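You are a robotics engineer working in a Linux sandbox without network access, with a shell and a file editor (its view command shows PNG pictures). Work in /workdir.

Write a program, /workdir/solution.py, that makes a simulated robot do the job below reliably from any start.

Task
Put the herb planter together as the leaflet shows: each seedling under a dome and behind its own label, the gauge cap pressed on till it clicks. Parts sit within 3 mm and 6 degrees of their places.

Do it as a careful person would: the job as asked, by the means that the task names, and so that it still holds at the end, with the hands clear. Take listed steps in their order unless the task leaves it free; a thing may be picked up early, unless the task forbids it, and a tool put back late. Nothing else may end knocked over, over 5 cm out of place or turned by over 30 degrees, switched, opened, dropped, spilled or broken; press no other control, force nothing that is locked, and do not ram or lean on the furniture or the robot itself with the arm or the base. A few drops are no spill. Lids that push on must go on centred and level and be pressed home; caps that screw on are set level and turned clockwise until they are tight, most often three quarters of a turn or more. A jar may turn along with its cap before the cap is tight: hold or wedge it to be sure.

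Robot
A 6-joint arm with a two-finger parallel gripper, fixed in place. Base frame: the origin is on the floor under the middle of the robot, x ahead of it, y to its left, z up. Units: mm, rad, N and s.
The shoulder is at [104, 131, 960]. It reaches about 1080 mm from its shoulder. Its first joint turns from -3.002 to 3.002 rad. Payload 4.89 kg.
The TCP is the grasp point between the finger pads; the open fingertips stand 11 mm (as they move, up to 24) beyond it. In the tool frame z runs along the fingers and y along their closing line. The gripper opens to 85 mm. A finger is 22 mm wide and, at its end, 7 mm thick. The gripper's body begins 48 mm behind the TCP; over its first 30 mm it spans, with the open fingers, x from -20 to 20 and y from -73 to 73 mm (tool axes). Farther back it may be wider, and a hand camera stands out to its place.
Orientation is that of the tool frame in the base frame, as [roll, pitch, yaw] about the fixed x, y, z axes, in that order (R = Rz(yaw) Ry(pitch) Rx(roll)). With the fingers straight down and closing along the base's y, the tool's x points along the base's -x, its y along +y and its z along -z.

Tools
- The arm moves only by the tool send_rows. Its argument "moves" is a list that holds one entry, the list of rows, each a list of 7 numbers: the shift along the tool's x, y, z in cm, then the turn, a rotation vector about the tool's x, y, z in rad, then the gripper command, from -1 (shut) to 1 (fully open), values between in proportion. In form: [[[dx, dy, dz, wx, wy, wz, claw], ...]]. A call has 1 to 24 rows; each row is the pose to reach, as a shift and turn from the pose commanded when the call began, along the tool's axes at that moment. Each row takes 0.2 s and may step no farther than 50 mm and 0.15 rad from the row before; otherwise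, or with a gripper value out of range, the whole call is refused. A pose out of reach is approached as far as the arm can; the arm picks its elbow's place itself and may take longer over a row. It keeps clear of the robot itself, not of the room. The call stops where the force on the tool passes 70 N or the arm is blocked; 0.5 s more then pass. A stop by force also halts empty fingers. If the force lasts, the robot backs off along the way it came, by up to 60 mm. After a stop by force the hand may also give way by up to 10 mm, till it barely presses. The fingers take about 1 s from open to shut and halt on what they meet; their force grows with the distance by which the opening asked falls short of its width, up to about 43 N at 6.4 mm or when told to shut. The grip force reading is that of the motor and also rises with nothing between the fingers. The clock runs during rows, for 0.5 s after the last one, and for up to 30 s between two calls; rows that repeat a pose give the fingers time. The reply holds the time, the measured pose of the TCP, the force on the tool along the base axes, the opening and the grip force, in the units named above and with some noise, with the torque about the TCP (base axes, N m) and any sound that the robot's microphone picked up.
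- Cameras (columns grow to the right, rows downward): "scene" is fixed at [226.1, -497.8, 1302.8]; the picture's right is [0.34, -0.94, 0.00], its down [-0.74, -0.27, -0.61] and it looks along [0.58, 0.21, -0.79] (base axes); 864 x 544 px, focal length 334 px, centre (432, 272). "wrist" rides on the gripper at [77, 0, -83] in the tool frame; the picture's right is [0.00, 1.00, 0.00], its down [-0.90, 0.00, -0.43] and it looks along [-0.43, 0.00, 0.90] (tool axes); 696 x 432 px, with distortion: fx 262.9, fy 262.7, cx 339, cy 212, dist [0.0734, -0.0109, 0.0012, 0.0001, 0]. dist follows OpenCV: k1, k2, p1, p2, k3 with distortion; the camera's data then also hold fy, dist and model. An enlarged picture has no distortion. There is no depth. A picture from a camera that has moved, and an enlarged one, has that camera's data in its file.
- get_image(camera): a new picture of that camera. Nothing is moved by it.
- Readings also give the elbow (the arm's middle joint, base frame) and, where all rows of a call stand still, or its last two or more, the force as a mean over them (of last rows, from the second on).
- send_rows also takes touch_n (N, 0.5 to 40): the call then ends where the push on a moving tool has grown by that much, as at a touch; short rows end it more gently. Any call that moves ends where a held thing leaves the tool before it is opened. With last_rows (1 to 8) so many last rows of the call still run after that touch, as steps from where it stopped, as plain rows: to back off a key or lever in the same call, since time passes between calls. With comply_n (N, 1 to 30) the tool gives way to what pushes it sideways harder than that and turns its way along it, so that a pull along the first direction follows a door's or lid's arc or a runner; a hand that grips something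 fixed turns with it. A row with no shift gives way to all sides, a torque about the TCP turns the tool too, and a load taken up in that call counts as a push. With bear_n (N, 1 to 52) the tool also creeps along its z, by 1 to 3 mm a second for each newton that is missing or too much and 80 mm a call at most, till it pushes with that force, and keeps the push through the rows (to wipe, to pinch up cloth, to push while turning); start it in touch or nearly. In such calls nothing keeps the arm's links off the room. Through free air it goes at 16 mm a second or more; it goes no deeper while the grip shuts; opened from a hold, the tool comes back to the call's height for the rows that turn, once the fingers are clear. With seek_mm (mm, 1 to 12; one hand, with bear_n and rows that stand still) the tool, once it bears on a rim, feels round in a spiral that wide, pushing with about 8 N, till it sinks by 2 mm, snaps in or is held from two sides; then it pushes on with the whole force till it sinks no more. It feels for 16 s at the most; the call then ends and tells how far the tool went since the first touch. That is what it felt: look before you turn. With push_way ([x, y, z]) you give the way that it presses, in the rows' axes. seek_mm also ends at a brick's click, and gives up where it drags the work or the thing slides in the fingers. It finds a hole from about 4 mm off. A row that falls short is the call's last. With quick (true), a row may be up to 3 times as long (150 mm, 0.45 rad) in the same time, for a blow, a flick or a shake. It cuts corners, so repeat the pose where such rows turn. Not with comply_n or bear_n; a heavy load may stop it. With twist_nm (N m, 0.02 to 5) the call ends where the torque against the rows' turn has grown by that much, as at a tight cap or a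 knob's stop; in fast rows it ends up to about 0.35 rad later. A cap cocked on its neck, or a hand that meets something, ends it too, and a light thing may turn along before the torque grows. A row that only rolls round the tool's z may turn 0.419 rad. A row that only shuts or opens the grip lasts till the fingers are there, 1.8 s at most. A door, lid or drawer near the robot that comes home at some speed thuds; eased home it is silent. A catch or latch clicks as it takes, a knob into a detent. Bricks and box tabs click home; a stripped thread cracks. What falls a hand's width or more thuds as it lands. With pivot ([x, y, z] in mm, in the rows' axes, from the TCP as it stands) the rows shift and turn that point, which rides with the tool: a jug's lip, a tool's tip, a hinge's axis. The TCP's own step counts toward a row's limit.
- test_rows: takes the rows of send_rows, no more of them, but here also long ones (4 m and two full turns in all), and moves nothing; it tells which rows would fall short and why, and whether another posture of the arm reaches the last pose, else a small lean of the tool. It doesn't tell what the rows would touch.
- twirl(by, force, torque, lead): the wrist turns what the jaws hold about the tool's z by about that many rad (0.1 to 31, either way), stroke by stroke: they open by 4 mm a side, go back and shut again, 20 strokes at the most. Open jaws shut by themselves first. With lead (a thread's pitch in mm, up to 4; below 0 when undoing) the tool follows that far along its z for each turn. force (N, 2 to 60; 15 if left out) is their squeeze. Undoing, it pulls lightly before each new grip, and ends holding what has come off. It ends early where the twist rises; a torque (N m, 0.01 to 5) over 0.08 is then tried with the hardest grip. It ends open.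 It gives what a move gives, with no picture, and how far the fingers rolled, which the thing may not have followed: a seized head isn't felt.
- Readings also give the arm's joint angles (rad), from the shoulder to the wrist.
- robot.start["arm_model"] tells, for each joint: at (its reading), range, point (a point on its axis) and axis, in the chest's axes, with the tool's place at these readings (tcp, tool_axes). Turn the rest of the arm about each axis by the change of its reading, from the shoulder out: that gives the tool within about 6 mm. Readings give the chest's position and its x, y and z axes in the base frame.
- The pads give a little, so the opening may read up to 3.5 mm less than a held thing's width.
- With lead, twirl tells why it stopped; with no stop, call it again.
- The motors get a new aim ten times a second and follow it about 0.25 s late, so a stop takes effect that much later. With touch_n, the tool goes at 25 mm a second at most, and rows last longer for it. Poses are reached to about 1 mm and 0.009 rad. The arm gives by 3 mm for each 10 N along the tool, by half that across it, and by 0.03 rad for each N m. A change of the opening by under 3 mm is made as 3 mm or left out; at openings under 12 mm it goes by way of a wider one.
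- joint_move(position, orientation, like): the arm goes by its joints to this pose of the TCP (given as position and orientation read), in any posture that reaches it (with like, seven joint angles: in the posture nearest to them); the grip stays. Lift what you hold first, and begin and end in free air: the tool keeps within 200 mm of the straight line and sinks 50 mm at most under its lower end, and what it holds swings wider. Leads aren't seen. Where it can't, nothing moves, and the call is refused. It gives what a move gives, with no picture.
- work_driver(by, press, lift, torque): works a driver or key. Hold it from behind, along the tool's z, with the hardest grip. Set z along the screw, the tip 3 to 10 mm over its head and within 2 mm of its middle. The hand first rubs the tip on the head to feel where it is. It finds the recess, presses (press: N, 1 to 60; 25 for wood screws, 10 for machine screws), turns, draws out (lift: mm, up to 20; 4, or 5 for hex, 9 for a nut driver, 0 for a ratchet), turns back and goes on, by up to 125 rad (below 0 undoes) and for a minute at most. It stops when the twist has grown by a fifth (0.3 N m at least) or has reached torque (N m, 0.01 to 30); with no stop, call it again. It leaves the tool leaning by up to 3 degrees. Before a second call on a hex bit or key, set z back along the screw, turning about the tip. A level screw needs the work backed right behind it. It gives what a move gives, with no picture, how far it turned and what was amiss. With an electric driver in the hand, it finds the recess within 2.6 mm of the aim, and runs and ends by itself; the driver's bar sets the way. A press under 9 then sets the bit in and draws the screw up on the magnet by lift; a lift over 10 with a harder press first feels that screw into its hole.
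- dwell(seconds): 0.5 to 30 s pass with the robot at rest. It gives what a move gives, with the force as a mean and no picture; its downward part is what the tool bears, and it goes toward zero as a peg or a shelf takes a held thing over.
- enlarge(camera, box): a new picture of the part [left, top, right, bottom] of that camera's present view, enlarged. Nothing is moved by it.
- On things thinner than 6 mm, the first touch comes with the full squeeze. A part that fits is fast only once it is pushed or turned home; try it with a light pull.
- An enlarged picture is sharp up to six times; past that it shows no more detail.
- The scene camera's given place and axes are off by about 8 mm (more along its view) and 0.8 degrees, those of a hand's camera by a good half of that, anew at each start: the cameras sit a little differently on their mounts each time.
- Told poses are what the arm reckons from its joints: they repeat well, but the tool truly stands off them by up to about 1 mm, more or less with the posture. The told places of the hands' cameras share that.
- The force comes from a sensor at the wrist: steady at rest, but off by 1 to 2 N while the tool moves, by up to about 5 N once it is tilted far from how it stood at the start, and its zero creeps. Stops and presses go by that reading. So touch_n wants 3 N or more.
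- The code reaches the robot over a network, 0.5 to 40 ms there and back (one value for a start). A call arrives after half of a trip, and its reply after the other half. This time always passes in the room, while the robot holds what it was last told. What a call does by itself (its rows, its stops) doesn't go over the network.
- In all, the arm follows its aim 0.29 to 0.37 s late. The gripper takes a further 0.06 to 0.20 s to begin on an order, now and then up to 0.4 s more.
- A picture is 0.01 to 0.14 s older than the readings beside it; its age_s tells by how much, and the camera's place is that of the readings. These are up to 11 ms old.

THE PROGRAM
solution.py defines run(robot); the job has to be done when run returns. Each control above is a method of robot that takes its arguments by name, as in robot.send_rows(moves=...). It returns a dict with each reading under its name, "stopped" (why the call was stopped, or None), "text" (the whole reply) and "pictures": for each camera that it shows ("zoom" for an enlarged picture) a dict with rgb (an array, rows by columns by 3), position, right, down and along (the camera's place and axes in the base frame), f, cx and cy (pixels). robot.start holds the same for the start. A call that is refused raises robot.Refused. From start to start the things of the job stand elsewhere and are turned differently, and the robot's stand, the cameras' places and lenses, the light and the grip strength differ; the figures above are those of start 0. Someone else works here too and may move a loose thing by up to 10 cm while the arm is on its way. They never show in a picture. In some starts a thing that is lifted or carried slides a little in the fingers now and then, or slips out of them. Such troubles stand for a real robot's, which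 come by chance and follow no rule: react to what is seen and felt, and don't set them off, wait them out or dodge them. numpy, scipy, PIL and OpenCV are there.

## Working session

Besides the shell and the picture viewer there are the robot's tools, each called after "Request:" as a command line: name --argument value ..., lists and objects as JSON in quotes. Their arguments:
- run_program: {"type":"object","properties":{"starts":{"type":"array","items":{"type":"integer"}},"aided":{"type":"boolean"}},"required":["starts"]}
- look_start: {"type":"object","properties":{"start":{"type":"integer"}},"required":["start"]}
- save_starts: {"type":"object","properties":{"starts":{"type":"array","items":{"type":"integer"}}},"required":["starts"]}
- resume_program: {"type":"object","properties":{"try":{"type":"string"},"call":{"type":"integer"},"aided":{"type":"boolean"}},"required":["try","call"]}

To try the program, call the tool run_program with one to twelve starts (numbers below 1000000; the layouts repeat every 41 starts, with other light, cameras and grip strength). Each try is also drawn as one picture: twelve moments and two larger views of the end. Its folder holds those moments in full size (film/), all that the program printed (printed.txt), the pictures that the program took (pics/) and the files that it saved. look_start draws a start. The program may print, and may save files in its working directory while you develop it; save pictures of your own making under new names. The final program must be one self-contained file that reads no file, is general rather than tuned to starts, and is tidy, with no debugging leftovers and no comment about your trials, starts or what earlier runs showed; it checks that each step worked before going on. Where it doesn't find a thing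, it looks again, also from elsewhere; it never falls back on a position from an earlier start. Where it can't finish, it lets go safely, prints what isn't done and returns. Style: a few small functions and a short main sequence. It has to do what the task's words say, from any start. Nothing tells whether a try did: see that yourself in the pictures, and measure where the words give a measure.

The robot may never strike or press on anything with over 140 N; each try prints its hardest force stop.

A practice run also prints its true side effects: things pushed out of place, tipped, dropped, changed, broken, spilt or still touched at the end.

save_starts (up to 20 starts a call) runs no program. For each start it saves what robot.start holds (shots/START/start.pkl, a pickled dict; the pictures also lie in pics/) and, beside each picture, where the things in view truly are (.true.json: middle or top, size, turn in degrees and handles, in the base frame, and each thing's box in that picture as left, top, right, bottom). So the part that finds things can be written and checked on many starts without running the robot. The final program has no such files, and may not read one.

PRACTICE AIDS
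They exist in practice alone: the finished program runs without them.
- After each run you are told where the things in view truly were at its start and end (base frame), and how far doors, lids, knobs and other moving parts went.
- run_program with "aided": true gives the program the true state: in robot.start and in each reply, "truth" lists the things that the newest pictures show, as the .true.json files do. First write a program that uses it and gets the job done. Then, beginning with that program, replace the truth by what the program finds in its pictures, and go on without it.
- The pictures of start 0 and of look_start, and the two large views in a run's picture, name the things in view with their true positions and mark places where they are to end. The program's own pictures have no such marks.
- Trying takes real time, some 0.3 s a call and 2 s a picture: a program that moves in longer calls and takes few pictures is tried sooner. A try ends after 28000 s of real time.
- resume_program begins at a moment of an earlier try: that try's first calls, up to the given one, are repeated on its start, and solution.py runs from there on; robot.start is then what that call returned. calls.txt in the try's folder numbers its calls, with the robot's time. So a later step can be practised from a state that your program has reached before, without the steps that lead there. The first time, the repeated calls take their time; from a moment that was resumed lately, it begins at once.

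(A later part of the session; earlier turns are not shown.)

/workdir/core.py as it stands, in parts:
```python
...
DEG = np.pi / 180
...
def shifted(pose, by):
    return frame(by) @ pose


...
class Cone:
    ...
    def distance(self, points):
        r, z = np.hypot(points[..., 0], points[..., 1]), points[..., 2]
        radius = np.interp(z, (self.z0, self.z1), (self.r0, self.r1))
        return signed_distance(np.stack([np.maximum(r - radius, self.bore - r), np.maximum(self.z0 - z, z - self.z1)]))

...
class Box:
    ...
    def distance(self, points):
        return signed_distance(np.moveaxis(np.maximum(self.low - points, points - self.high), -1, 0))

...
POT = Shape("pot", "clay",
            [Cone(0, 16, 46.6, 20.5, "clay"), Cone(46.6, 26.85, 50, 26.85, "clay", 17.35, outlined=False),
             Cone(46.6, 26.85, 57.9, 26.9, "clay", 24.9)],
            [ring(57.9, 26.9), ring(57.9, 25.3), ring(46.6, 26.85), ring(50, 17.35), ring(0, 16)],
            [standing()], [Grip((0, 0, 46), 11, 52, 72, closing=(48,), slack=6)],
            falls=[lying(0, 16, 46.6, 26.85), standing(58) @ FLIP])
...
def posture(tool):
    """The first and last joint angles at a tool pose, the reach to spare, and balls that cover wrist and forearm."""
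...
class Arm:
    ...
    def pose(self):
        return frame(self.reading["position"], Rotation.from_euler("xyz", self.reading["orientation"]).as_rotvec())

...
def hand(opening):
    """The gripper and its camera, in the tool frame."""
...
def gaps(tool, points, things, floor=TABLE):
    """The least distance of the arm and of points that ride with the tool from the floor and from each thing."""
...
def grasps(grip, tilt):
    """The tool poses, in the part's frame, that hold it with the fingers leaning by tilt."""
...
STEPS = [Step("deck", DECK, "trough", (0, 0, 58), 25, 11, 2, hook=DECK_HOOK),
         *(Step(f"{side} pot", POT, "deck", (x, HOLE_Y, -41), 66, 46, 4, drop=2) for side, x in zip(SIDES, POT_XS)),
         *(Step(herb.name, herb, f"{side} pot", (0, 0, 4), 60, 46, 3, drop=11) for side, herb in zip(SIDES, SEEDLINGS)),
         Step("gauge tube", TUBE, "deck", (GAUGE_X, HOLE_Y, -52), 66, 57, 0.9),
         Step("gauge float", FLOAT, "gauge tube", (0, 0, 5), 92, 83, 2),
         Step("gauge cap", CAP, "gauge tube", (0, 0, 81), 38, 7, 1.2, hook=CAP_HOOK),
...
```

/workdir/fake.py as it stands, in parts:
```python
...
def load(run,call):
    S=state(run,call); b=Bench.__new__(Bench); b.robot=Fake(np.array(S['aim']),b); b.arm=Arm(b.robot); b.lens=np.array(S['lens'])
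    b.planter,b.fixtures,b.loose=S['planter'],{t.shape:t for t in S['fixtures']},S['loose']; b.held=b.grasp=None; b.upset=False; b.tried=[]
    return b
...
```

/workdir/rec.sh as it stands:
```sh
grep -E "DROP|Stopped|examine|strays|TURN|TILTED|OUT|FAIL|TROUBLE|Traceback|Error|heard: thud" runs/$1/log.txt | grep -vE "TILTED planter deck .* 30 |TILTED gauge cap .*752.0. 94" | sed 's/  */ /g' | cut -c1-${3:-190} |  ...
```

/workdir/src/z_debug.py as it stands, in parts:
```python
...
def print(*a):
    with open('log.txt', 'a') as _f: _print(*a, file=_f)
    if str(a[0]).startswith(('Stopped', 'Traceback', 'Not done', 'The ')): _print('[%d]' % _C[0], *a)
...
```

Request:
run_program --starts '[60,61,65,66,67,68,69,70,71,50,51,52]' --aided true

```text
start 60: the program ran to its end; ended at 788 s after 449 calls; force stops 0; side effects: none; picture: runs/054_start60/film.png
truly, at the start (base frame, mm): planter deck middle [500.0, -234.0, 750.0], turned -137.0 degrees; planter pot middle [1049.0, -130.0, 769.0], turned 155.0 degrees; basil seedling middle [902.0, -156.0, 791.0], turned -134.0 degrees; basil label middle [387.0, -580.0, 774.0], turned -142.0 degrees; seedling dome middle [410.0, -420.0, 777.0], turned -137.0 degrees; planter pot middle [808.0, -69.0, 769.0], turned -18.0 degrees; purple basil seedling middle [852.0, -208.0, 791.0], turned -134.0 degrees; purple basil label middle [506.0, -488.0, 774.0], turned -142.0 degrees; seedling dome middle [357.0, -473.0, 777.0], turned -114.0 degrees; planter pot middle [669.0, -78.0, 769.0], turned 171.0 degrees; chive seedling middle [952.0, -104.0, 794.0], turned -134.0 degrees; chive label middle [446.0, -534.0, 774.0], turned -142.0 degrees; seedling dome middle [290.0, -526.0, 777.0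], turned -116.0 degrees; gauge tube middle [512.0, -554.0, 794.0], turned -142.0 degrees; gauge float middle [449.0, -603.0, 803.0], turned -142.0 degrees; gauge cap middle [330.0, -361.0, 767.0], turned -129.0 degrees
truly, at the end (base frame, mm): planter deck middle [633.0, -321.0, 808.0], turned -135.0 degrees; planter pot middle [615.0, -359.0, 786.0], turned -11.0 degrees; basil seedling middle [716.0, -258.0, 807.0], turned -159.0 degrees; basil label middle [681.0, -221.0, 828.0], turned -136.0 degrees; seedling dome middle [717.0, -258.0, 844.0], turned -122.0 degrees; planter pot middle [665.0, -309.0, 786.0], turned -3.0 degrees; purple basil seedling middle [665.0, -309.0, 807.0], turned -147.0 degrees; purple basil label middle [630.0, -272.0, 828.0], turned -135.0 degrees; seedling dome middle [665.0, -309.0, 844.0], turned -80.0 degrees; planter pot middle [717.0, -258.0, 786.0], turned -175.0 degrees; chive seedling middle [615.0, -359.0, 810.0], turned -159.0 degrees; chive label middle [579.0, -322.0, 828.0], turned -135.0 degrees; seedling dome middle [615.0, -359.0, 844.0], turned -79.0 degrees; gauge tube middle [567.0, -407.0, 790.0], turned -128.0 degrees; gauge float middle [566.0, -407.0, 804.0], turned -128.0 degrees; gauge cap middle [567.0, -407.0, 853.0], turned -74.0 degrees
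[252] Stopped short, as the dome is not where it was.
[449] The planter is put together.

start 61: the program ran to its end; ended at 695 s after 395 calls; force stops 0; side effects: none; picture: runs/054_start61/film.png
truly, at the start (base frame, mm): planter deck middle [555.0, -268.0, 750.0], turned 41.0 degrees; planter pot middle [767.0, -55.0, 769.0], turned 118.0 degrees; basil seedling middle [876.0, -137.0, 791.0], turned -125.0 degrees; basil label middle [377.0, -736.0, 774.0], turned -127.0 degrees; seedling dome middle [462.0, -503.0, 777.0], turned -133.0 degrees; planter pot middle [955.0, -340.0, 769.0], turned 43.0 degrees; purple basil seedling middle [834.0, -196.0, 791.0], turned -125.0 degrees; purple basil label middle [467.0, -616.0, 774.0], turned -127.0 degrees; seedling dome middle [412.0, -571.0, 777.0], turned -108.0 degrees; planter pot middle [771.0, -458.0, 769.0], turned 142.0 degrees; chive seedling middle [917.0, -78.0, 794.0], turned -125.0 degrees; chive label middle [422.0, -676.0, 774.0], turned -127.0 degrees; seedling dome middle [331.0, -610.0, 777.0], turned -133.0 degrees; gauge tube middle [491.0, -677.0, 794.0], turned -127.0 degrees; gauge float middle [443.0, -741.0, 803.0], turned -127.0 degrees; gauge cap middle [341.0, -405.0, 752.0], turned 118.0 degrees
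truly, at the end (base frame, mm): planter deck middle [632.0, -392.0, 808.0], turned -135.0 degrees; planter pot middle [612.0, -430.0, 786.0], turned 63.0 degrees; basil seedling middle [715.0, -329.0, 807.0], turned -159.0 degrees; basil label middle [679.0, -292.0, 828.0], turned -135.0 degrees; seedling dome middle [715.0, -330.0, 844.0], turned -111.0 degrees; planter pot middle [664.0, -379.0, 786.0], turned -1.0 degrees; purple basil seedling middle [663.0, -380.0, 807.0], turned -153.0 degrees; purple basil label middle [628.0, -343.0, 828.0], turned -135.0 degrees; seedling dome middle [664.0, -379.0, 844.0], turned -83.0 degrees; planter pot middle [715.0, -329.0, 786.0], turned 177.0 degrees; chive seedling middle [612.0, -430.0, 810.0], turned -162.0 degrees; chive label middle [577.0, -394.0, 828.0], turned -135.0 degrees; seedling dome middle [612.0, -431.0, 844.0], turned -98.0 degrees; gauge tube middle [565.0, -478.0, 790.0], turned -134.0 degrees; gauge float middle [565.0, -479.0, 804.0], turned -112.0 degrees; gauge cap middle [565.0, -478.0, 853.0], turned 134.0 degrees
[395] The planter is put together.

start 65: the program ran to its end; ended at 652 s after 394 calls; force stops 0; side effects: none; picture: runs/054_start65/film.png
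truly, at the start (base frame, mm): planter deck middle [596.0, -286.0, 750.0], turned -128.0 degrees; planter pot middle [858.0, -197.0, 769.0], turned -85.0 degrees; basil seedling middle [892.0, -376.0, 791.0], turned -144.0 degrees; basil label middle [385.0, -794.0, 774.0], turned -146.0 degrees; seedling dome middle [403.0, -467.0, 777.0], turned -147.0 degrees; planter pot middle [763.0, -100.0, 769.0], turned 27.0 degrees; purple basil seedling middle [834.0, -418.0, 791.0], turned -144.0 degrees; purple basil label middle [510.0, -711.0, 774.0], turned -146.0 degrees; seedling dome middle [436.0, -634.0, 777.0], turned -134.0 degrees; planter pot middle [1052.0, -179.0, 769.0], turned 76.0 degrees; chive seedling middle [951.0, -334.0, 794.0], turned -144.0 degrees; chive label middle [448.0, -752.0, 774.0], turned -146.0 degrees; seedling dome middle [309.0, -681.0, 777.0], turned -148.0 degrees; gauge tube middle [512.0, -777.0, 794.0], turned -146.0 degrees; gauge float middle [445.0, -821.0, 803.0], turned -146.0 degrees; gauge cap middle [439.0, -530.0, 767.0], turned -139.0 degrees
truly, at the end (base frame, mm): planter deck middle [633.0, -463.0, 808.0], turned -135.0 degrees; planter pot middle [716.0, -399.0, 786.0], turned -160.0 degrees; basil seedling middle [716.0, -399.0, 807.0], turned -170.0 degrees; basil label middle [681.0, -363.0, 828.0], turned -135.0 degrees; seedling dome middle [716.0, -398.0, 844.0], turned -122.0 degrees; planter pot middle [666.0, -449.0, 786.0], turned -38.0 degrees; purple basil seedling middle [666.0, -450.0, 807.0], turned -153.0 degrees; purple basil label middle [630.0, -414.0, 828.0], turned -135.0 degrees; seedling dome middle [666.0, -450.0, 844.0], turned -109.0 degrees; planter pot middle [613.0, -501.0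, 786.0], turned 52.0 degrees; chive seedling middle [612.0, -502.0, 810.0], turned -170.0 degrees; chive label middle [579.0, -465.0, 828.0], turned -135.0 degrees; seedling dome middle [613.0, -502.0, 844.0], turned -123.0 degrees; gauge tube middle [567.0, -549.0, 790.0], turned -160.0 degrees; gauge float middle [567.0, -549.0, 804.0], turned -131.0 degrees; gauge cap middle [567.0, -549.0, 853.0], turned 175.0 degrees
[394] The planter is put together.

start 66: the program ran to its end; ended at 675 s after 394 calls; force stops 0; side effects: none; picture: runs/054_start66/film.png
truly, at the start (base frame, mm): planter deck middle [483.0, -256.0, 750.0], turned -139.0 degrees; planter pot middle [837.0, -19.0, 769.0], turned -77.0 degrees; basil seedling middle [882.0, -152.0, 791.0], turned -131.0 degrees; basil label middle [366.0, -632.0, 774.0], turned -149.0 degrees; seedling dome middle [411.0, -487.0, 777.0], turned -140.0 degrees; planter pot middle [794.0, -100.0, 769.0], turned 30.0 degrees; purple basil seedling middle [835.0, -206.0, 791.0], turned -131.0 degrees; purple basil label middle [494.0, -555.0, 774.0], turned -149.0 degrees; seedling dome middle [273.0, -467.0, 777.0], turned -113.0 degrees; planter pot middle [654.0, -135.0, 769.0], turned 20.0 degrees; chive seedling middle [930.0, -98.0, 794.0], turned -131.0 degrees; chive label middle [430.0, -594.0, 774.0], turned -149.0 degrees; seedling dome middle [329.0, -552.0, 777.0], turned -99.0 degrees; gauge tube middle [493.0, -621.0, 794.0], turned -149.0 degrees; gauge float middle [425.0, -662.0, 803.0], turned -149.0 degrees; gauge cap middle [375.0, -435.0, 752.0], turned 151.0 degrees
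truly, at the end (base frame, mm): planter deck middle [598.0, -356.0, 808.0], turned -135.0 degrees; planter pot middle [579.0, -394.0, 786.0], turned -141.0 degrees; basil seedling middle [680.0, -293.0, 807.0], turned -155.0 degrees; basil label middle [645.0, -258.0, 828.0], turned -135.0 degrees; seedling dome middle [680.0, -293.0, 844.0], turned -105.0 degrees; planter pot middle [631.0, -343.0, 786.0], turned -33.0 degrees; purple basil seedling middle [631.0, -343.0, 807.0], turned -158.0 degrees; purple basil label middle [595.0, -307.0, 828.0], turned -135.0 degrees; seedling dome middle [579.0, -395.0, 844.0], turned -78.0 degrees; planter pot middle [680.0, -293.0, 786.0], turned 56.0 degrees; chive seedling middle [579.0, -393.0, 810.0], turned -158.0 degrees; chive label middle [543.0, -358.0, 828.0], turned -136.0 degrees; seedling dome middle [631.0, -344.0, 844.0], turned -65.0 degrees; gauge tube middle [531.0, -442.0, 790.0], turned -123.0 degrees; gauge float middle [531.0, -443.0, 804.0], turned -133.0 degrees; gauge cap middle [531.0, -442.0, 853.0], turned 110.0 degrees
[394] The planter is put together.

start 67: the program ran to its end; ended at 624 s after 368 calls; force stops 0; side effects: none; picture: runs/054_start67/film.png
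truly, at the start (base frame, mm): planter deck middle [594.0, -280.0, 750.0], turned -141.0 degrees; planter pot middle [942.0, -54.0, 769.0], turned 142.0 degrees; basil seedling middle [957.0, -237.0, 791.0], turned -136.0 degrees; basil label middle [458.0, -692.0, 774.0], turned -156.0 degrees; seedling dome middle [508.0, -514.0, 777.0], turned -117.0 degrees; planter pot middle [831.0, -71.0, 769.0], turned 23.0 degrees; purple basil seedling middle [906.0, -287.0, 791.0], turned -136.0 degrees; purple basil label middle [595.0, -631.0, 774.0], turned -156.0 degrees; seedling dome middle [460.0, -580.0, 777.0], turned -133.0 degrees; planter pot middle [882.0, -172.0, 769.0], turned -42.0 degrees; chive seedling middle [1009.0, -186.0, 794.0], turned -136.0 degrees; chive label middle [527.0, -662.0, 774.0], turned -156.0 degrees; seedling dome middle [343.0, -555.0, 777.0], turned 127.0 degrees; gauge tube middle [586.0, -697.0, 794.0], turned -156.0 degrees; gauge float middle [513.0, -729.0, 803.0], turned -156.0 degrees; gauge cap middle [414.0, -452.0, 767.0], turned -141.0 degrees
truly, at the end (base frame, mm): planter deck middle [704.0, -392.0, 808.0], turned -135.0 degrees; planter pot middle [686.0, -430.0, 786.0], turned 76.0 degrees; basil seedling middle [786.0, -330.0, 807.0], turned -175.0 degrees; basil label middle [751.0, -293.0, 828.0], turned -135.0 degrees; seedling dome middle [788.0, -329.0, 844.0], turned -92.0 degrees; planter pot middle [736.0, -379.0, 786.0], turned 38.0 degrees; purple basil seedling middle [737.0, -379.0, 807.0], turned -144.0 degrees; purple basil label middle [700.0, -344.0, 828.0], turned -135.0 degrees; seedling dome middle [736.0, -379.0, 844.0], turned -98.0 degrees; planter pot middle [787.0, -329.0, 786.0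], turned -26.0 degrees; chive seedling middle [686.0, -431.0, 810.0], turned -171.0 degrees; chive label middle [649.0, -394.0, 828.0], turned -135.0 degrees; seedling dome middle [686.0, -430.0, 844.0], turned 162.0 degrees; gauge tube middle [637.0, -477.0, 790.0], turned -142.0 degrees; gauge float middle [638.0, -476.0, 804.0], turned -132.0 degrees; gauge cap middle [637.0, -477.0, 853.0], turned -177.0 degrees
[368] The planter is put together.

start 68: the program ran to its end; ended at 1156 s after 613 calls; force stops 0; side effects: none; picture: runs/054_start68/film.png
truly, at the start (base frame, mm): planter deck middle [489.0, -278.0, 750.0], turned -135.0 degrees; planter pot middle [743.0, -108.0, 769.0], turned -57.0 degrees; basil seedling middle [902.0, -199.0, 791.0], turned -133.0 degrees; basil label middle [375.0, -704.0, 774.0], turned -140.0 degrees; seedling dome middle [461.0, -492.0, 777.0], turned -139.0 degrees; planter pot middle [695.0, -28.0, 769.0], turned -85.0 degrees; purple basil seedling middle [853.0, -252.0, 791.0], turned -133.0 degrees; purple basil label middle [490.0, -608.0, 774.0], turned -140.0 degrees; seedling dome middle [389.0, -576.0, 777.0], turned -136.0 degrees; planter pot middle [847.0, -21.0, 769.0], turned 97.0 degrees; chive seedling middle [951.0, -146.0, 794.0], turned -133.0 degrees; chive label middle [432.0, -656.0, 774.0], turned -140.0 degrees; seedling dome middle [298.0, -510.0, 777.0], turned -104.0 degrees; gauge tube middle [499.0, -674.0, 794.0], turned -140.0 degrees; gauge float middle [438.0, -725.0, 803.0], turned -140.0 degrees; gauge cap middle [342.0, -399.0, 752.0], turned 70.0 degrees
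truly, at the end (base frame, mm): planter deck middle [597.0, -357.0, 808.0], turned -135.0 degrees; planter pot middle [679.0, -293.0, 786.0], turned -40.0 degrees; basil seedling middle [679.0, -293.0, 807.0], turned -170.0 degrees; basil label middle [644.0, -257.0, 828.0], turned -135.0 degrees; seedling dome middle [680.0, -293.0, 844.0], turned -86.0 degrees; planter pot middle [630.0, -343.0, 786.0], turned -158.0 degrees; purple basil seedling middle [629.0, -344.0, 807.0], turned -153.0 degrees; purple basil label middle [594.0, -307.0, 828.0], turned -135.0 degrees; seedling dome middle [578.0, -394.0, 844.0], turned 156.0 degrees; planter pot middle [578.0, -394.0, 786.0], turned 33.0 degrees; chive seedling middle [579.0, -395.0, 810.0], turned -162.0 degrees; chive label middle [544.0, -359.0, 828.0], turned -135.0 degrees; seedling dome middle [630.0, -344.0, 844.0], turned -67.0 degrees; gauge tube middle [531.0, -443.0, 790.0], turned -119.0 degrees; gauge float middle [531.0, -442.0, 804.0], turned -126.0 degrees; gauge cap middle [531.0, -443.0, 853.0], turned -64.0 degrees
[48] Stopped short, as the deck slipped out of the fingers.
[415] Stopped short, as the dome slipped out of the fingers.
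[613] The planter is put together.

start 69: the program ran to its end; ended at 1114 s after 493 calls; force stops 0; side effects: none; picture: runs/054_start69/film.png
truly, at the start (base frame, mm): planter deck middle [580.0, -228.0, 750.0], turned -142.0 degrees; planter pot middle [751.0, -60.0, 769.0], turned 92.0 degrees; basil seedling middle [895.0, -125.0, 791.0], turned -143.0 degrees; basil label middle [441.0, -622.0, 774.0], turned -138.0 degrees; seedling dome middle [514.0, -459.0, 777.0], turned -132.0 degrees; planter pot middle [1060.0, -333.0, 769.0], turned -126.0 degrees; purple basil seedling middle [837.0, -168.0, 791.0], turned -143.0 degrees; purple basil label middle [552.0, -521.0, 774.0], turned -138.0 degrees; seedling dome middle [460.0, -512.0, 777.0], turned -150.0 degrees; planter pot middle [832.0, -376.0, 769.0], turned -44.0 degrees; chive seedling middle [953.0, -82.0, 794.0], turned -143.0 degrees; chive label middle [497.0, -571.0, 774.0], turned -138.0 degrees; seedling dome middle [352.0, -458.0, 777.0], turned -169.0 degrees; gauge tube middle [564.0, -586.0, 794.0], turned -138.0 degrees; gauge float middle [505.0, -640.0, 803.0], turned -138.0 degrees; gauge cap middle [436.0, -425.0, 752.0], turned 177.0 degrees
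truly, at the end (base frame, mm): planter deck middle [705.0, -323.0, 808.0], turned -135.0 degrees; basil seedling middle [903.0, -119.0, 791.0], turned -143.0 degrees; basil label middle [441.0, -622.0, 774.0], turned -138.0 degrees; seedling dome middle [514.0, -459.0, 777.0], turned -132.0 degrees; planter pot middle [1060.0, -333.0, 769.0], turned -126.0 degrees; purple basil seedling middle [844.0, -162.0, 791.0], turned -140.0 degrees; purple basil label middle [552.0, -521.0, 774.0], turned -138.0 degrees; seedling dome middle [460.0, -512.0, 777.0], turned -150.0 degrees; chive seedling middle [960.0, -76.0, 794.0], turned -143.0 degrees; chive label middle [497.0, -571.0, 774.0], turned -138.0 degrees; seedling dome middle [352.0, -458.0, 777.0], turned -169.0 degrees; gauge tube middle [564.0, -586.0, 794.0], turned -138.0 degrees; gauge float middle [505.0, -640.0, 803.0], turned -138.0 degrees; gauge cap middle [436.0, -425.0, 752.0], turned 177.0 degrees; leaflet middle [880.0, -545.0, 873.0], turned -134.0 degrees; planter trough middle [705.0, -323.0, 775.0], turned -135.0 degrees
[109] Stopped short, as the arm did not get through (None).
[255] Stopped short, as no grasp reaches the pot.
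[311] Stopped short, as the fingers were blocked on their way to the pot.
[361] Stopped short, as no grasp reaches the pot.
[410] Stopped short, as no grasp reaches the pot.
[451] Stopped short, as no grasp reaches the pot.
[492] Stopped short, as no grasp reaches the pot.
[493] Not done: right pot, basil seedling, purple basil seedling, chive seedling, gauge tube, gauge float, gauge cap, left dome, middle dome, right dome, basil label, purple basil label, chive label, the cap's click.

start 70: the program ran to its end; ended at 644 s after 402 calls; force stops 0; side effects: none; picture: runs/054_start70/film.png
truly, at the start (base frame, mm): planter deck middle [554.0, -235.0, 750.0], turned -130.0 degrees; planter pot middle [908.0, 104.0, 769.0], turned -80.0 degrees; basil seedling middle [941.0, -269.0, 791.0], turned -135.0 degrees; basil label middle [450.0, -693.0, 774.0], turned -128.0 degrees; seedling dome middle [504.0, -520.0, 777.0], turned -124.0 degrees; planter pot middle [775.0, -158.0, 769.0], turned -104.0 degrees; purple basil seedling middle [890.0, -320.0, 791.0], turned -135.0 degrees; purple basil label middle [542.0, -575.0, 774.0], turned -128.0 degrees; seedling dome middle [464.0, -458.0, 777.0], turned -122.0 degrees; planter pot middle [808.0, -401.0, 769.0], turned 86.0 degrees; chive seedling middle [992.0, -218.0, 794.0], turned -135.0 degrees; chive label middle [496.0, -634.0, 774.0], turned -128.0 degrees; seedling dome middle [413.0, -600.0, 777.0], turned -168.0 degrees; gauge tube middle [565.0, -637.0, 794.0], turned -128.0 degrees; gauge float middle [516.0, -700.0, 803.0], turned -128.0 degrees; gauge cap middle [368.0, -399.0, 767.0], turned -170.0 degrees
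truly, at the end (base frame, mm): planter deck middle [668.0, -355.0, 808.0], turned -135.0 degrees; planter pot middle [650.0, -393.0, 786.0], turned -154.0 degrees; basil seedling middle [750.0, -291.0, 807.0], turned -171.0 degrees; basil label middle [715.0, -255.0, 828.0], turned -135.0 degrees; seedling dome middle [699.0, -343.0, 844.0], turned -99.0 degrees; planter pot middle [700.0, -343.0, 786.0], turned -167.0 degrees; purple basil seedling middle [700.0, -343.0, 807.0], turned -140.0 degrees; purple basil label middle [665.0, -307.0, 828.0], turned -135.0 degrees; seedling dome middle [750.0, -291.0, 844.0], turned -97.0 degrees; planter pot middle [751.0, -291.0, 786.0], turned 131.0 degrees; chive seedling middle [651.0, -394.0, 810.0], turned -161.0 degrees; chive label middle [613.0, -358.0, 828.0], turned -134.0 degrees; seedling dome middle [650.0, -394.0, 844.0], turned -142.0 degrees; gauge tube middle [601.0, -442.0, 790.0], turned -112.0 degrees; gauge float middle [602.0, -443.0, 804.0], turned -111.0 degrees; gauge cap middle [601.0, -442.0, 853.0], turned -155.0 degrees
[402] The planter is put together.

start 71: the program ran to its end; ended at 607 s after 371 calls; force stops 0; side effects: none; picture: runs/054_start71/film.png
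truly, at the start (base frame, mm): planter deck middle [649.0, -168.0, 750.0], turned -136.0 degrees; planter pot middle [964.0, -89.0, 769.0], turned -51.0 degrees; basil seedling middle [1053.0, -142.0, 791.0], turned -149.0 degrees; basil label middle [473.0, -589.0, 774.0], turned -149.0 degrees; seedling dome middle [550.0, -401.0, 777.0], turned -112.0 degrees; planter pot middle [808.0, 23.0, 769.0], turned 125.0 degrees; purple basil seedling middle [992.0, -179.0, 791.0], turned -149.0 degrees; purple basil label middle [601.0, -513.0, 774.0], turned -149.0 degrees; seedling dome middle [481.0, -467.0, 777.0], turned -141.0 degrees; planter pot middle [842.0, -59.0, 769.0], turned 46.0 degrees; chive seedling middle [1115.0, -104.0, 794.0], turned -149.0 degrees; chive label middle [537.0, -551.0, 774.0], turned -149.0 degrees; seedling dome middle [398.0, -552.0, 777.0], turned -122.0 degrees; gauge tube middle [600.0, -579.0, 794.0], turned -149.0 degrees; gauge float middle [531.0, -620.0, 803.0], turned -149.0 degrees; gauge cap middle [502.0, -277.0, 767.0], turned -120.0 degrees
truly, at the end (base frame, mm): planter deck middle [739.0, -286.0, 808.0], turned -135.0 degrees; planter pot middle [772.0, -273.0, 786.0], turned -51.0 degrees; basil seedling middle [821.0, -223.0, 807.0], turned 177.0 degrees; basil label middle [787.0, -187.0, 828.0], turned -135.0 degrees; seedling dome middle [823.0, -222.0, 844.0], turned -87.0 degrees; planter pot middle [721.0, -326.0, 786.0], turned 123.0 degrees; purple basil seedling middle [773.0, -272.0, 807.0], turned -153.0 degrees; purple basil label middle [736.0, -238.0, 828.0], turned -135.0 degrees; seedling dome middle [772.0, -273.0, 844.0], turned -116.0 degrees; planter pot middle [822.0, -223.0, 786.0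], turned 51.0 degrees; chive seedling middle [720.0, -326.0, 810.0], turned -140.0 degrees; chive label middle [685.0, -289.0, 828.0], turned -135.0 degrees; seedling dome middle [721.0, -326.0, 844.0], turned -83.0 degrees; gauge tube middle [673.0, -373.0, 790.0], turned -102.0 degrees; gauge float middle [673.0, -373.0, 804.0], turned -133.0 degrees; gauge cap middle [673.0, -373.0, 853.0], turned -55.0 degrees
[371] The planter is put together.

start 50: the program ran to its end; ended at 618 s after 362 calls; force stops 0; side effects: none; picture: runs/054_start50/film.png
truly, at the start (base frame, mm): planter deck middle [452.0, -218.0, 750.0], turned -132.0 degrees; planter pot middle [744.0, 53.0, 769.0], turned 12.0 degrees; basil seedling middle [817.0, -145.0, 791.0], turned -127.0 degrees; basil label middle [338.0, -622.0, 774.0], turned -126.0 degrees; seedling dome middle [383.0, -420.0, 777.0], turned -141.0 degrees; planter pot middle [949.0, -344.0, 769.0], turned 155.0 degrees; purple basil seedling middle [774.0, -203.0, 791.0], turned -127.0 degrees; purple basil label middle [427.0, -501.0, 774.0], turned -126.0 degrees; seedling dome middle [297.0, -484.0, 777.0], turned -139.0 degrees; planter pot middle [645.0, 0.0, 769.0], turned 6.0 degrees; chive seedling middle [860.0, -87.0, 794.0], turned -127.0 degrees; chive label middle [382.0, -561.0, 774.0], turned -126.0 degrees; seedling dome middle [192.0, -526.0, 777.0], turned -157.0 degrees; gauge tube middle [451.0, -562.0, 794.0], turned -126.0 degrees; gauge float middle [404.0, -627.0, 803.0], turned -126.0 degrees; gauge cap middle [276.0, -360.0, 752.0], turned -34.0 degrees
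truly, at the end (base frame, mm): planter deck middle [562.0, -322.0, 808.0], turned -135.0 degrees; planter pot middle [543.0, -360.0, 786.0], turned -52.0 degrees; basil seedling middle [645.0, -258.0, 807.0], turned -162.0 degrees; basil label middle [610.0, -222.0, 828.0], turned -135.0 degrees; seedling dome middle [644.0, -258.0, 844.0], turned -106.0 degrees; planter pot middle [594.0, -309.0, 786.0], turned 112.0 degrees; purple basil seedling middle [595.0, -309.0, 807.0], turned -144.0 degrees; purple basil label middle [558.0, -272.0, 828.0], turned -135.0 degrees; seedling dome middle [594.0, -308.0, 844.0], turned -104.0 degrees; planter pot middle [645.0, -258.0, 786.0], turned 11.0 degrees; chive seedling middle [543.0, -360.0, 810.0], turned -151.0 degrees; chive label middle [507.0, -323.0, 828.0], turned -135.0 degrees; seedling dome middle [543.0, -360.0, 844.0], turned -112.0 degrees; gauge tube middle [495.0, -408.0, 790.0], turned -131.0 degrees; gauge float middle [495.0, -408.0, 804.0], turned -111.0 degrees; gauge cap middle [495.0, -408.0, 853.0], turned 151.0 degrees
[362] The planter is put together.

start 51: the program ran to its end; ended at 606 s after 369 calls; force stops 0; side effects: none; picture: runs/054_start51/film.png
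truly, at the start (base frame, mm): planter deck middle [596.0, -133.0, 750.0], turned -135.0 degrees; planter pot middle [1050.0, -145.0, 769.0], turned 139.0 degrees; basil seedling middle [946.0, -92.0, 791.0], turned -136.0 degrees; basil label middle [498.0, -581.0, 774.0], turned -125.0 degrees; seedling dome middle [493.0, -298.0, 777.0], turned -136.0 degrees; planter pot middle [825.0, -1.0, 769.0], turned 116.0 degrees; purple basil seedling middle [894.0, -142.0, 791.0], turned -136.0 degrees; purple basil label middle [584.0, -458.0, 774.0], turned -125.0 degrees; seedling dome middle [473.0, -451.0, 777.0], turned -149.0 degrees; planter pot middle [806.0, -348.0, 769.0], turned -3.0 degrees; chive seedling middle [998.0, -42.0, 794.0], turned -136.0 degrees; chive label middle [541.0, -520.0, 774.0], turned -125.0 degrees; seedling dome middle [380.0, -435.0, 777.0], turned -114.0 degrees; gauge tube middle [610.0, -519.0, 794.0], turned -125.0 degrees; gauge float middle [564.0, -585.0, 803.0], turned -125.0 degrees; gauge cap middle [518.0, -399.0, 767.0], turned -162.0 degrees
truly, at the end (base frame, mm): planter deck middle [703.0, -251.0, 808.0], turned -135.0 degrees; planter pot middle [685.0, -290.0, 786.0], turned 105.0 degrees; basil seedling middle [786.0, -188.0, 807.0], turned -162.0 degrees; basil label middle [751.0, -151.0, 828.0], turned -134.0 degrees; seedling dome middle [786.0, -189.0, 844.0], turned -110.0 degrees; planter pot middle [735.0, -238.0, 786.0], turned 51.0 degrees; purple basil seedling middle [736.0, -237.0, 807.0], turned -148.0 degrees; purple basil label middle [700.0, -202.0, 828.0], turned -134.0 degrees; seedling dome middle [735.0, -238.0, 844.0], turned -124.0 degrees; planter pot middle [786.0, -188.0, 786.0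], turned 24.0 degrees; chive seedling middle [685.0, -290.0, 810.0], turned -159.0 degrees; chive label middle [649.0, -253.0, 828.0], turned -134.0 degrees; seedling dome middle [685.0, -290.0, 844.0], turned -78.0 degrees; gauge tube middle [636.0, -338.0, 790.0], turned -118.0 degrees; gauge float middle [637.0, -338.0, 804.0], turned -109.0 degrees; gauge cap middle [636.0, -338.0, 853.0], turned -77.0 degrees
[369] The planter is put together.

start 52: the program ran to its end; ended at 609 s after 371 calls; force stops 0; side effects: none; picture: runs/054_start52/film.png
truly, at the start (base frame, mm): planter deck middle [554.0, -341.0, 750.0], turned -136.0 degrees; planter pot middle [787.0, -499.0, 769.0], turned -161.0 degrees; basil seedling middle [935.0, -248.0, 791.0], turned -139.0 degrees; basil label middle [418.0, -707.0, 774.0], turned -138.0 degrees; seedling dome middle [483.0, -539.0, 777.0], turned -145.0 degrees; planter pot middle [1055.0, -362.0, 769.0], turned 89.0 degrees; purple basil seedling middle [881.0, -295.0, 791.0], turned -139.0 degrees; purple basil label middle [529.0, -606.0, 774.0], turned -138.0 degrees; seedling dome middle [422.0, -616.0, 777.0], turned -140.0 degrees; planter pot middle [841.0, -204.0, 769.0], turned 68.0 degrees; chive seedling middle [990.0, -201.0, 794.0], turned -139.0 degrees; chive label middle [474.0, -656.0, 774.0], turned -138.0 degrees; seedling dome middle [315.0, -660.0, 777.0], turned -144.0 degrees; gauge tube middle [541.0, -671.0, 794.0], turned -138.0 degrees; gauge float middle [482.0, -725.0, 803.0], turned -138.0 degrees; gauge cap middle [390.0, -442.0, 767.0], turned -145.0 degrees
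truly, at the end (base frame, mm): planter deck middle [668.0, -427.0, 808.0], turned -135.0 degrees; planter pot middle [752.0, -364.0, 786.0], turned 153.0 degrees; basil seedling middle [752.0, -364.0, 807.0], turned -166.0 degrees; basil label middle [716.0, -328.0, 828.0], turned -135.0 degrees; seedling dome middle [753.0, -365.0, 844.0], turned -120.0 degrees; planter pot middle [650.0, -465.0, 786.0], turned 84.0 degrees; purple basil seedling middle [701.0, -415.0, 807.0], turned -150.0 degrees; purple basil label middle [666.0, -378.0, 828.0], turned -135.0 degrees; seedling dome middle [702.0, -415.0, 844.0], turned -115.0 degrees; planter pot middle [701.0, -415.0, 786.0], turned 83.0 degrees; chive seedling middle [649.0, -465.0, 810.0], turned -162.0 degrees; chive label middle [615.0, -429.0, 828.0], turned -134.0 degrees; seedling dome middle [651.0, -465.0, 844.0], turned -110.0 degrees; gauge tube middle [601.0, -513.0, 790.0], turned -153.0 degrees; gauge float middle [602.0, -513.0, 804.0], turned -122.0 degrees; gauge cap middle [601.0, -513.0, 853.0], turned -100.0 degrees
[371] The planter is put together.
```

```bash
cd /workdir; cp -r src tmp/src_v8; grep -vE "^  > " runs/054_start69/log.txt | sed -n '/PLACE right pot/,$p' | head -42 | cut -c1-200; echo; grep -B3 "Stopped short, as the dome" runs/054_start60/log.txt | cut -c1-170; sh rec.sh 054_start68 16
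```

```text
PLACE right pot call 247 t 538.4
   examine pot [1056.3 -333.6  769. ] m0.66 -> [1059.2 -334.   768.4] tilt 0 m0.78 #28 16s ERR [-0.8 -1. ] -0.6 tilt 0
  TURN ABOUT pot
Stopped short, as no grasp reaches the pot.
   strays pot call 280 39s [1060. -336.  766.]/0.46 [1059. -336.  763.]/0.22 [1081. -362.  764.]/0.33 [1029. -265.  828.]/0.00 [1018. -227.  854.]/0.00
   strays gauge cap call 280 24s [ 435. -425.  749.]/0.30 [ 445. -395.  768.]/0.17 [ 462. -351.  845.]/0.00 [ 416. -402.  860.]/0.00 [ 440. -388.  780.]/0.10
   examine pot [1058.6 -335.1  769. ] m0.57 -> [1059.1 -333.9  768.3] tilt 0 m0.77 #29 27s ERR [-0.9 -0.9] -0.6 tilt 0
   examine gauge cap [ 434.3 -424.9  751.7] m0.32 -> [ 436.  -425.6  751.4] tilt 94 m0.52 #30 17s ERR [-0.  -0.6] 20.1 tilt 94
survey 151s mount [5.1 0.7 3.9] [  5.  -13.4   8.5]
PLACE right pot call 296 t 648.0
   examine pot [1059.1 -333.9  768.3] m0.77 -> [1059.1 -334.1  768.2] tilt 0 m0.77 #31 19s ERR [-0.9 -1.1] -0.7 tilt 0
   track pot [1059.6 -333.8  739.3]  moved [0.4 0.3 0. ] m0.78 #32  ERR [-0.4 -0.8] -0.7 tilt 0
   track pot [1059.4 -334.7  739.3]  moved [-0.2 -0.9  0. ] m0.72 #33  ERR [-0.6 -1.7] -0.7 tilt 0
      [311] stop: row 6: the arm was blocked (forearm on s [1051.5 -327.7  812. ] [-0.4, -1.4, 1.8] 71.6
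Stopped short, as the fingers were blocked on their way to the pot.
   strays pot call 337 39s [1073. -348.  773.]/0.46 [1080. -347.  768.]/0.46 [1054. -327.  775.]/0.52 [1080. -351.  763.]/0.29 [1008. -330.  823.]/0.06
   strays gauge cap call 337 21s [ 434. -424.  747.]/0.05 [ 438. -389.  781.]/0.14 [ 418. -442.  857.]/0.00 [ 436. -382.  789.]/0.06 [ 428. -366.  847.]/0.00
   examine pot [1073.3 -348.1  773.4] m0.46 -> [1059.1 -334.   768.3] tilt 0 m0.77 #34 27s ERR [-0.9 -1. ] -0.6 tilt 0
   examine gauge cap [ 435.3 -424.7  751.7] m0.26 -> [ 436.1 -425.6  751.2] tilt 94 m0.51 #35 17s ERR [ 0.1 -0.6] 20.0 tilt 94
survey 142s mount [5.1 0.7 3.9] [  5.  -13.4   8.5]
PLACE right pot call 353 t 771.5
   examine pot [1059.1 -334.   768.3] m0.77 -> [1059.2 -333.9  768.2] tilt 1 m0.78 #36 18s ERR [-0.8 -0.9] -0.7 tilt 0
  TURN ABOUT pot
Stopped short, as no grasp reaches the pot.
   strays pot call 386 24s [1058. -335.  766.]/0.53 [1070. -349.  773.]/0.54 [1065. -355.  766.]/0.45 [1032. -328.  819.]/0.14 [1013.  197.  771.]/0.32
   strays gauge cap call 386 24s [ 444. -382.  752.]/0.14 [ 437. -415.  781.]/0.08 [ 427. -458.  859.]/0.00 [ 437. -388.  853.]/0.00 [ 430. -399.  822.]/0.00
   examine pot [1065.3 -355.4  765.6] m0.45 -> [1077.1 -348.9  766.7] tilt 53 m0.50 #37 26s ERR [ 17.1 -15.9] 9.4 tilt 0
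   examine gauge cap [ 436.  -424.6  751.7] m0.27 -> [ 436.1 -425.7  751.2] tilt 94 m0.51 #38 16s ERR [ 0.1 -0.7] 19.9 tilt 94
survey 127s mount [5.1 0.7 3.9] [  5.  -13.4   8.5]
PLACE right pot call 402 t 886.6
   examine pot [1077.1 -348.9  766.7] m0.50 -> [1059.7 -334.2  768.1] tilt 0 m0.77 #39 18s ERR [-0.3 -1.2] -0.8 tilt 0
  TURN ABOUT pot
Stopped short, as no grasp reaches the pot.
   strays pot call 435 40s [1073. -352.  771.]/0.41 [1059. -335.  764.]/0.29 [1084. -361.  760.]/0.22 [1031. -259.  831.]/0.00 [1032. -293.  821.]/0.00
   examine pot [1072.6 -351.9  771.4] m0.41 -> [1059.6 -334.   768.2] tilt 0 m0.77 #40 27s ERR [-0.4 -1. ] -0.7 tilt 0
survey 95s mount [5.1 0.7 3.9] [  5.  -13.4   8.5]
PLACE right pot call 443 t 982.8
   examine pot [1059.6 -334.   768.2] m0.77 -> [1059.4 -334.1  768.1] tilt 0 m0.78 #41 20s ERR [-0.6 -1.1] -0.9 tilt 0
  TURN ABOUT pot
Stopped short, as no grasp reaches the pot.
   strays pot call 476 39s [1074. -348.  773.]/0.46 [1059. -336.  763.]/0.21 [1058. -335.  764.]/0.33 [1084. -347.  764.]/0.42 [1007. -332.  823.]/0.16
   examine pot [1074.  -348.2  773.4] m0.46 -> [1059.2 -333.8  768.5] tilt 0 m0.77 #42 27s ERR [-0.8 -0.8] -0.5 tilt 0

PLACE left dome call 248 t 424.6
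   track dome [ 409.1 -420.3  740. ]  moved [0.  0.7 0. ] m0.53 #51  ERR [-0.8 -0.3] 0.0 tilt 0
   track dome [ 408.1 -419.8  740. ]  moved [-1.1  0.5  0. ] m0.00 #52 FAIL ERR [-46.9  39.2] 0.0 tilt 0
Stopped short, as the dome is not where it was.
 TROUBLE the deck slipped out of the fingers
Stopped short, as the deck slipped out of the fingers.
 strays deck call 73 290s [ 457. -328. 751.]/0.44 [ 558. -225. 751.]/0.45 [ 246. -796. 769.]/0.00 [ 583. -349. 763.]/0.22 [ 163. -654. 794.]/0.00
 examine deck [ 507.4 -276.7 750. ] m0.81 -> [ 507.2 -276.8 750.5] tilt 0 m0.81 #3 86s ERR [0.2 1.2] 0.5 tilt 0
 examine deck [ 507.2 -276.8 750.5] m0.81 -> [ 507.3 -276.8 750.5] tilt 0 m0.81 #4 90s ERR [0.3 1.2] 0.5 tilt 0
 examine pot [ 743.4 -106.6 769. ] m0.75 -> [ 743.5 -107.1 768.7] tilt 0 m0.78 #10 24s ERR [0.5 0.9] -0.3 tilt 0
 examine pot [695.2 -26.7 769. ] m0.77 -> [695.2 -27. 769. ] tilt 0 m0.76 #16 26s ERR [0.2 1. ] 0.0 tilt 0
 examine pot [847.9 -19.9 769. ] m0.74 -> [847.8 -20.2 768.9] tilt 0 m0.76 #22 19s ERR [0.8 0.8] -0.0 tilt 0
 examine basil seedling [ 902.5 -197.9 789. ] m0.58 -> [ 902. -197.9 789.1] tilt 0 m0.61 #28 12s ERR [-0. 1.1] 0.1 tilt 0
 examine purple basil seedling [ 853.2 -250.6 789. ] m0.57 -> [ 852.9 -250.6 788.9] tilt 0 m0.58 #34 12s ERR [-0.1 1.4] -0.0 tilt 0
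 examine chive seedling [ 951.6 -145.2 792. ] m0.59 -> [ 951.2 -145.4 792.1] tilt 0 m0.60 #40 12s ERR [0.2 0.6] 0.1 tilt 0
 examine gauge tube [ 499.6 -673. 794. ] m0.79 -> [ 499.7 -673.4 793.8] tilt 0 m0.82 #46 13s ERR [0.7 0.6] -0.2 tilt 0
 examine gauge float [ 437.9 -724.1 802.6] m0.59 -> [ 438.1 -724.3 803. ] tilt 0 m0.65 #52 14s ERR [0.1 0.7] 0.4 tilt 0
 examine gauge cap [ 343.1 -398.2 751.7] m0.37 -> [ 342.6 -398.3 751.8] tilt 94 m0.57 #58 13s ERR [0.6 0.7] 19.5 tilt 94
 examine dome [ 461.3 -491. 777. ] m0.50 -> [ 460.9 -491.2 776.9] tilt 0 m0.51 #64 18s ERR [-0.1 0.8] -0.1 tilt 0
 examine dome [ 389.2 -575.4 777. ] m0.51 -> [ 389.2 -575.5 776.9] tilt 0 m0.53 #70 17s ERR [0.2 0.5] -0.1 tilt 0
```

View /workdir/runs/054_start69/film.png

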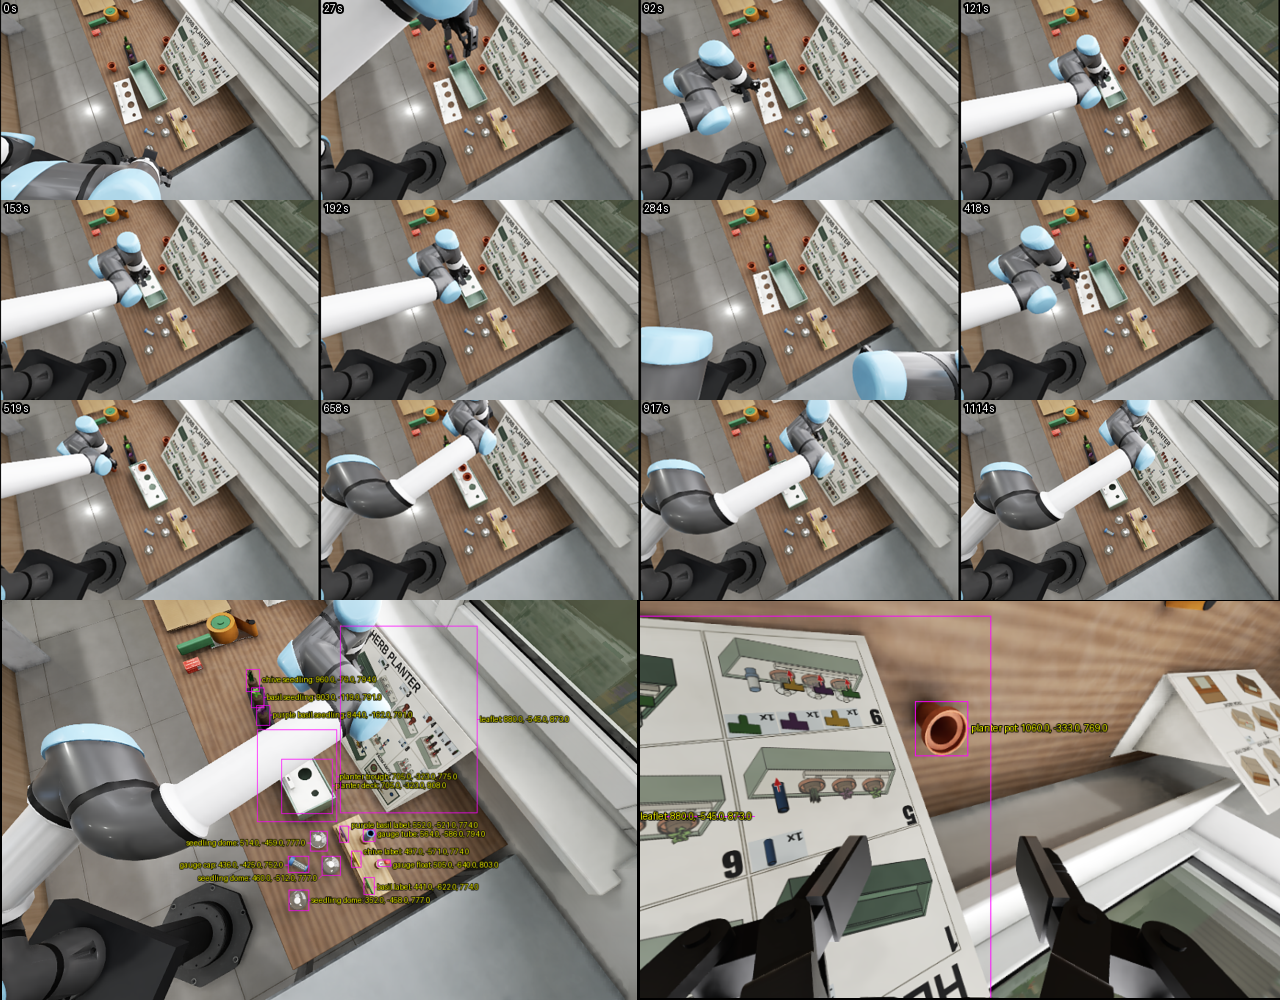

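```bash
cd /workdir; grep -E "^ *(108|109|311)\b" runs/054_start69/calls.txt | cut -c1-400; grep -vE "^  > " runs/054_start69/log.txt | head -14 | cut -c1-170; cat > tmp/t3.py <<'EOF'
from fake import *
b=load('054_start69',296); part=[t for t in b.loose if t.shape is POT][0]; others=[t for t in b.things if t is not part]; step=STEPS[3]
grip=POT.grips[0]; pts=np.vstack([hand(o).hull for o in (grip.wide,grip.width)])
res=[]
for tilt in range(-90,91,5):
    for g,turn in zip(grasps(grip,tilt*DEG),grip.turns):
        a=part.pose@g; P=posture(a)
        if P.spare>0:
            gs=[(min(t.distance(P.balls[:,:3])-55),t.shape.name,int(np.argmin(t.distance(P.balls[:,:3])))) for t in others]
            res.append((round(gaps(a,pts,others).min(),1),tilt,turn,round(P.spare),round(posture(shifted(a,110*Z)).spare),min(gs)[1:],round(min(gs)[0]),P.balls[5,:3].round()))
for r in sorted(res,reverse=True)[:25]: print(r)
print(len(res))
EOF
python tmp/t3.py
```

```text
108 202.3 s send_rows
109 203.6 s send_rows
311 681.9 s send_rows
      TILTED gauge cap [436.0, -425.0, 752.0] 94 177.0 [733.0, 771.0]
survey 760s mount [5.1 0.7 3.9] [  5.  -13.4   8.5]
PLACE deck call 39 t 57.5
   track deck [ 579.3 -228.8  740. ] -142.54 moved [ 0.7 -2.4  0. ] m0.77 #1  ERR [-0.7 -0.8] 0.0 tilt 0
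   track deck [ 583.5 -235.6  740. ] -142.86 moved [ 4.2 -6.7  0. ] m0.26 #2  ERR [-45.5 -35.6] 0.0 tilt 0
   tilt 0 roll -1.28 w 14.0 f 42.1
  INSERT call 47
      TILTED purple basil seedling [845.0, -164.0, 793.0] 11 -143.0 [744.0, 841.0]
   hold foot(tool)  [-0.1 -0.3 -0.6] turn [ 0.3 -0.6 -0.1] m0.21 w 14.0 #3  ERR [-41.3 -40.9] 0.7 tilt 0
   track trough [ 704.3 -320.9  740. ] -135.64 moved [ 3.9 -1.3  0. ] m0.71 #4  
      [54] stop: row 9: touch as was asked; the commanded [ 682.7 -291.4  840.5] [0.1, -0.3, -0.2] 14.0
      [57] stop: row 4: touch as was asked; the commanded [ 681.2 -291.   834.1] [-1.3, 2.0, 0.1] 14.0
      [60] stop: row 8: touch as was asked; the commanded [ 681.8 -289.8  834.1] [0.6, 0.1, 0.1] 14.0
      [63] stop: row 4: touch as was asked; the commanded [ 680.6 -290.7  841.4] [1.1, -0.6, -1.0] 14.0
(np.float64(2.3), 50, 310, 6, 8, ('purple basil seedling', 8), 2, array([ 814., -291.,  889.]))
(np.float64(2.3), -50, 130, 6, 8, ('purple basil seedling', 8), 2, array([ 814., -291.,  889.]))
(np.float64(1.1), 45, 310, 0, 0, ('purple basil seedling', 8), 26, array([ 818., -299.,  912.]))
(np.float64(1.1), -45, 130, 0, 0, ('purple basil seedling', 8), 26, array([ 818., -299.,  912.]))
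(np.float64(-2.4), -45, 140, 13, 12, ('purple basil seedling', 8), 25, array([ 796., -319.,  909.]))
(np.float64(-2.4), -50, 140, 20, 22, ('purple basil seedling', 8), 2, array([ 790., -313.,  886.]))
(np.float64(-2.5), 40, 320, 1, 0, ('purple basil seedling', 8), 48, array([ 804., -327.,  930.]))
(np.float64(-2.5), -40, 140, 4, 0, ('purple basil seedling', 8), 48, array([ 804., -327.,  930.]))
(np.float64(-8.5), -45, 150, 21, 20, ('purple basil seedling', 8), 35, array([ 777., -342.,  907.]))
(np.float64(-9.2), -50, 150, 28, 31, ('pot', 7), 16, array([ 769., -337.,  885.]))
(np.float64(-9.8), -55, 150, 33, 39, ('pot', 5), -7, array([ 763., -334.,  862.]))
(np.float64(-11.6), -40, 150, 11, 7, ('purple basil seedling', 8), 56, array([ 787., -347.,  929.]))
(np.float64(-14.5), -55, 160, 37, 43, ('pot', 8), -7, array([ 744., -363.,  862.]))
(np.float64(-15.9), -45, 160, 24, 23, ('pot', 8), 38, array([ 762., -366.,  908.]))
(np.float64(-16.1), -50, 160, 32, 34, ('pot', 8), 16, array([ 752., -364.,  885.]))
(np.float64(-16.8), -35, 160, 1, -5, ('leaflet', 10), 79, array([ 786., -373.,  949.]))
(np.float64(-16.8), -40, 160, 13, 10, ('pot', 8), 61, array([ 773., -369.,  929.]))
(np.float64(-21.0), 55, 310, 9, 14, ('purple basil seedling', 8), -21, array([ 811., -283.,  866.]))
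(np.float64(-21.0), -55, 130, 9, 14, ('purple basil seedling', 8), -21, array([ 811., -283.,  866.]))
(np.float64(-21.7), -55, 140, 24, 29, ('purple basil seedling', 8), -22, array([ 785., -307.,  863.]))
(np.float64(-25.0), 40, 350, 12, 8, ('pot', 8), 62, array([ 763., -392.,  931.]))
(np.float64(-25.0), -40, 170, 12, 8, ('pot', 8), 62, array([ 763., -392.,  931.]))
(np.float64(-26.8), 45, 350, 19, 19, ('pot', 8), 40, array([ 750., -392.,  910.]))
(np.float64(-26.8), -45, 170, 22, 21, ('pot', 8), 40, array([ 750., -392.,  910.]))
(np.float64(-27.1), 50, 350, 15, 15, ('pot', 8), 17, array([ 739., -392.,  887.]))
86
```

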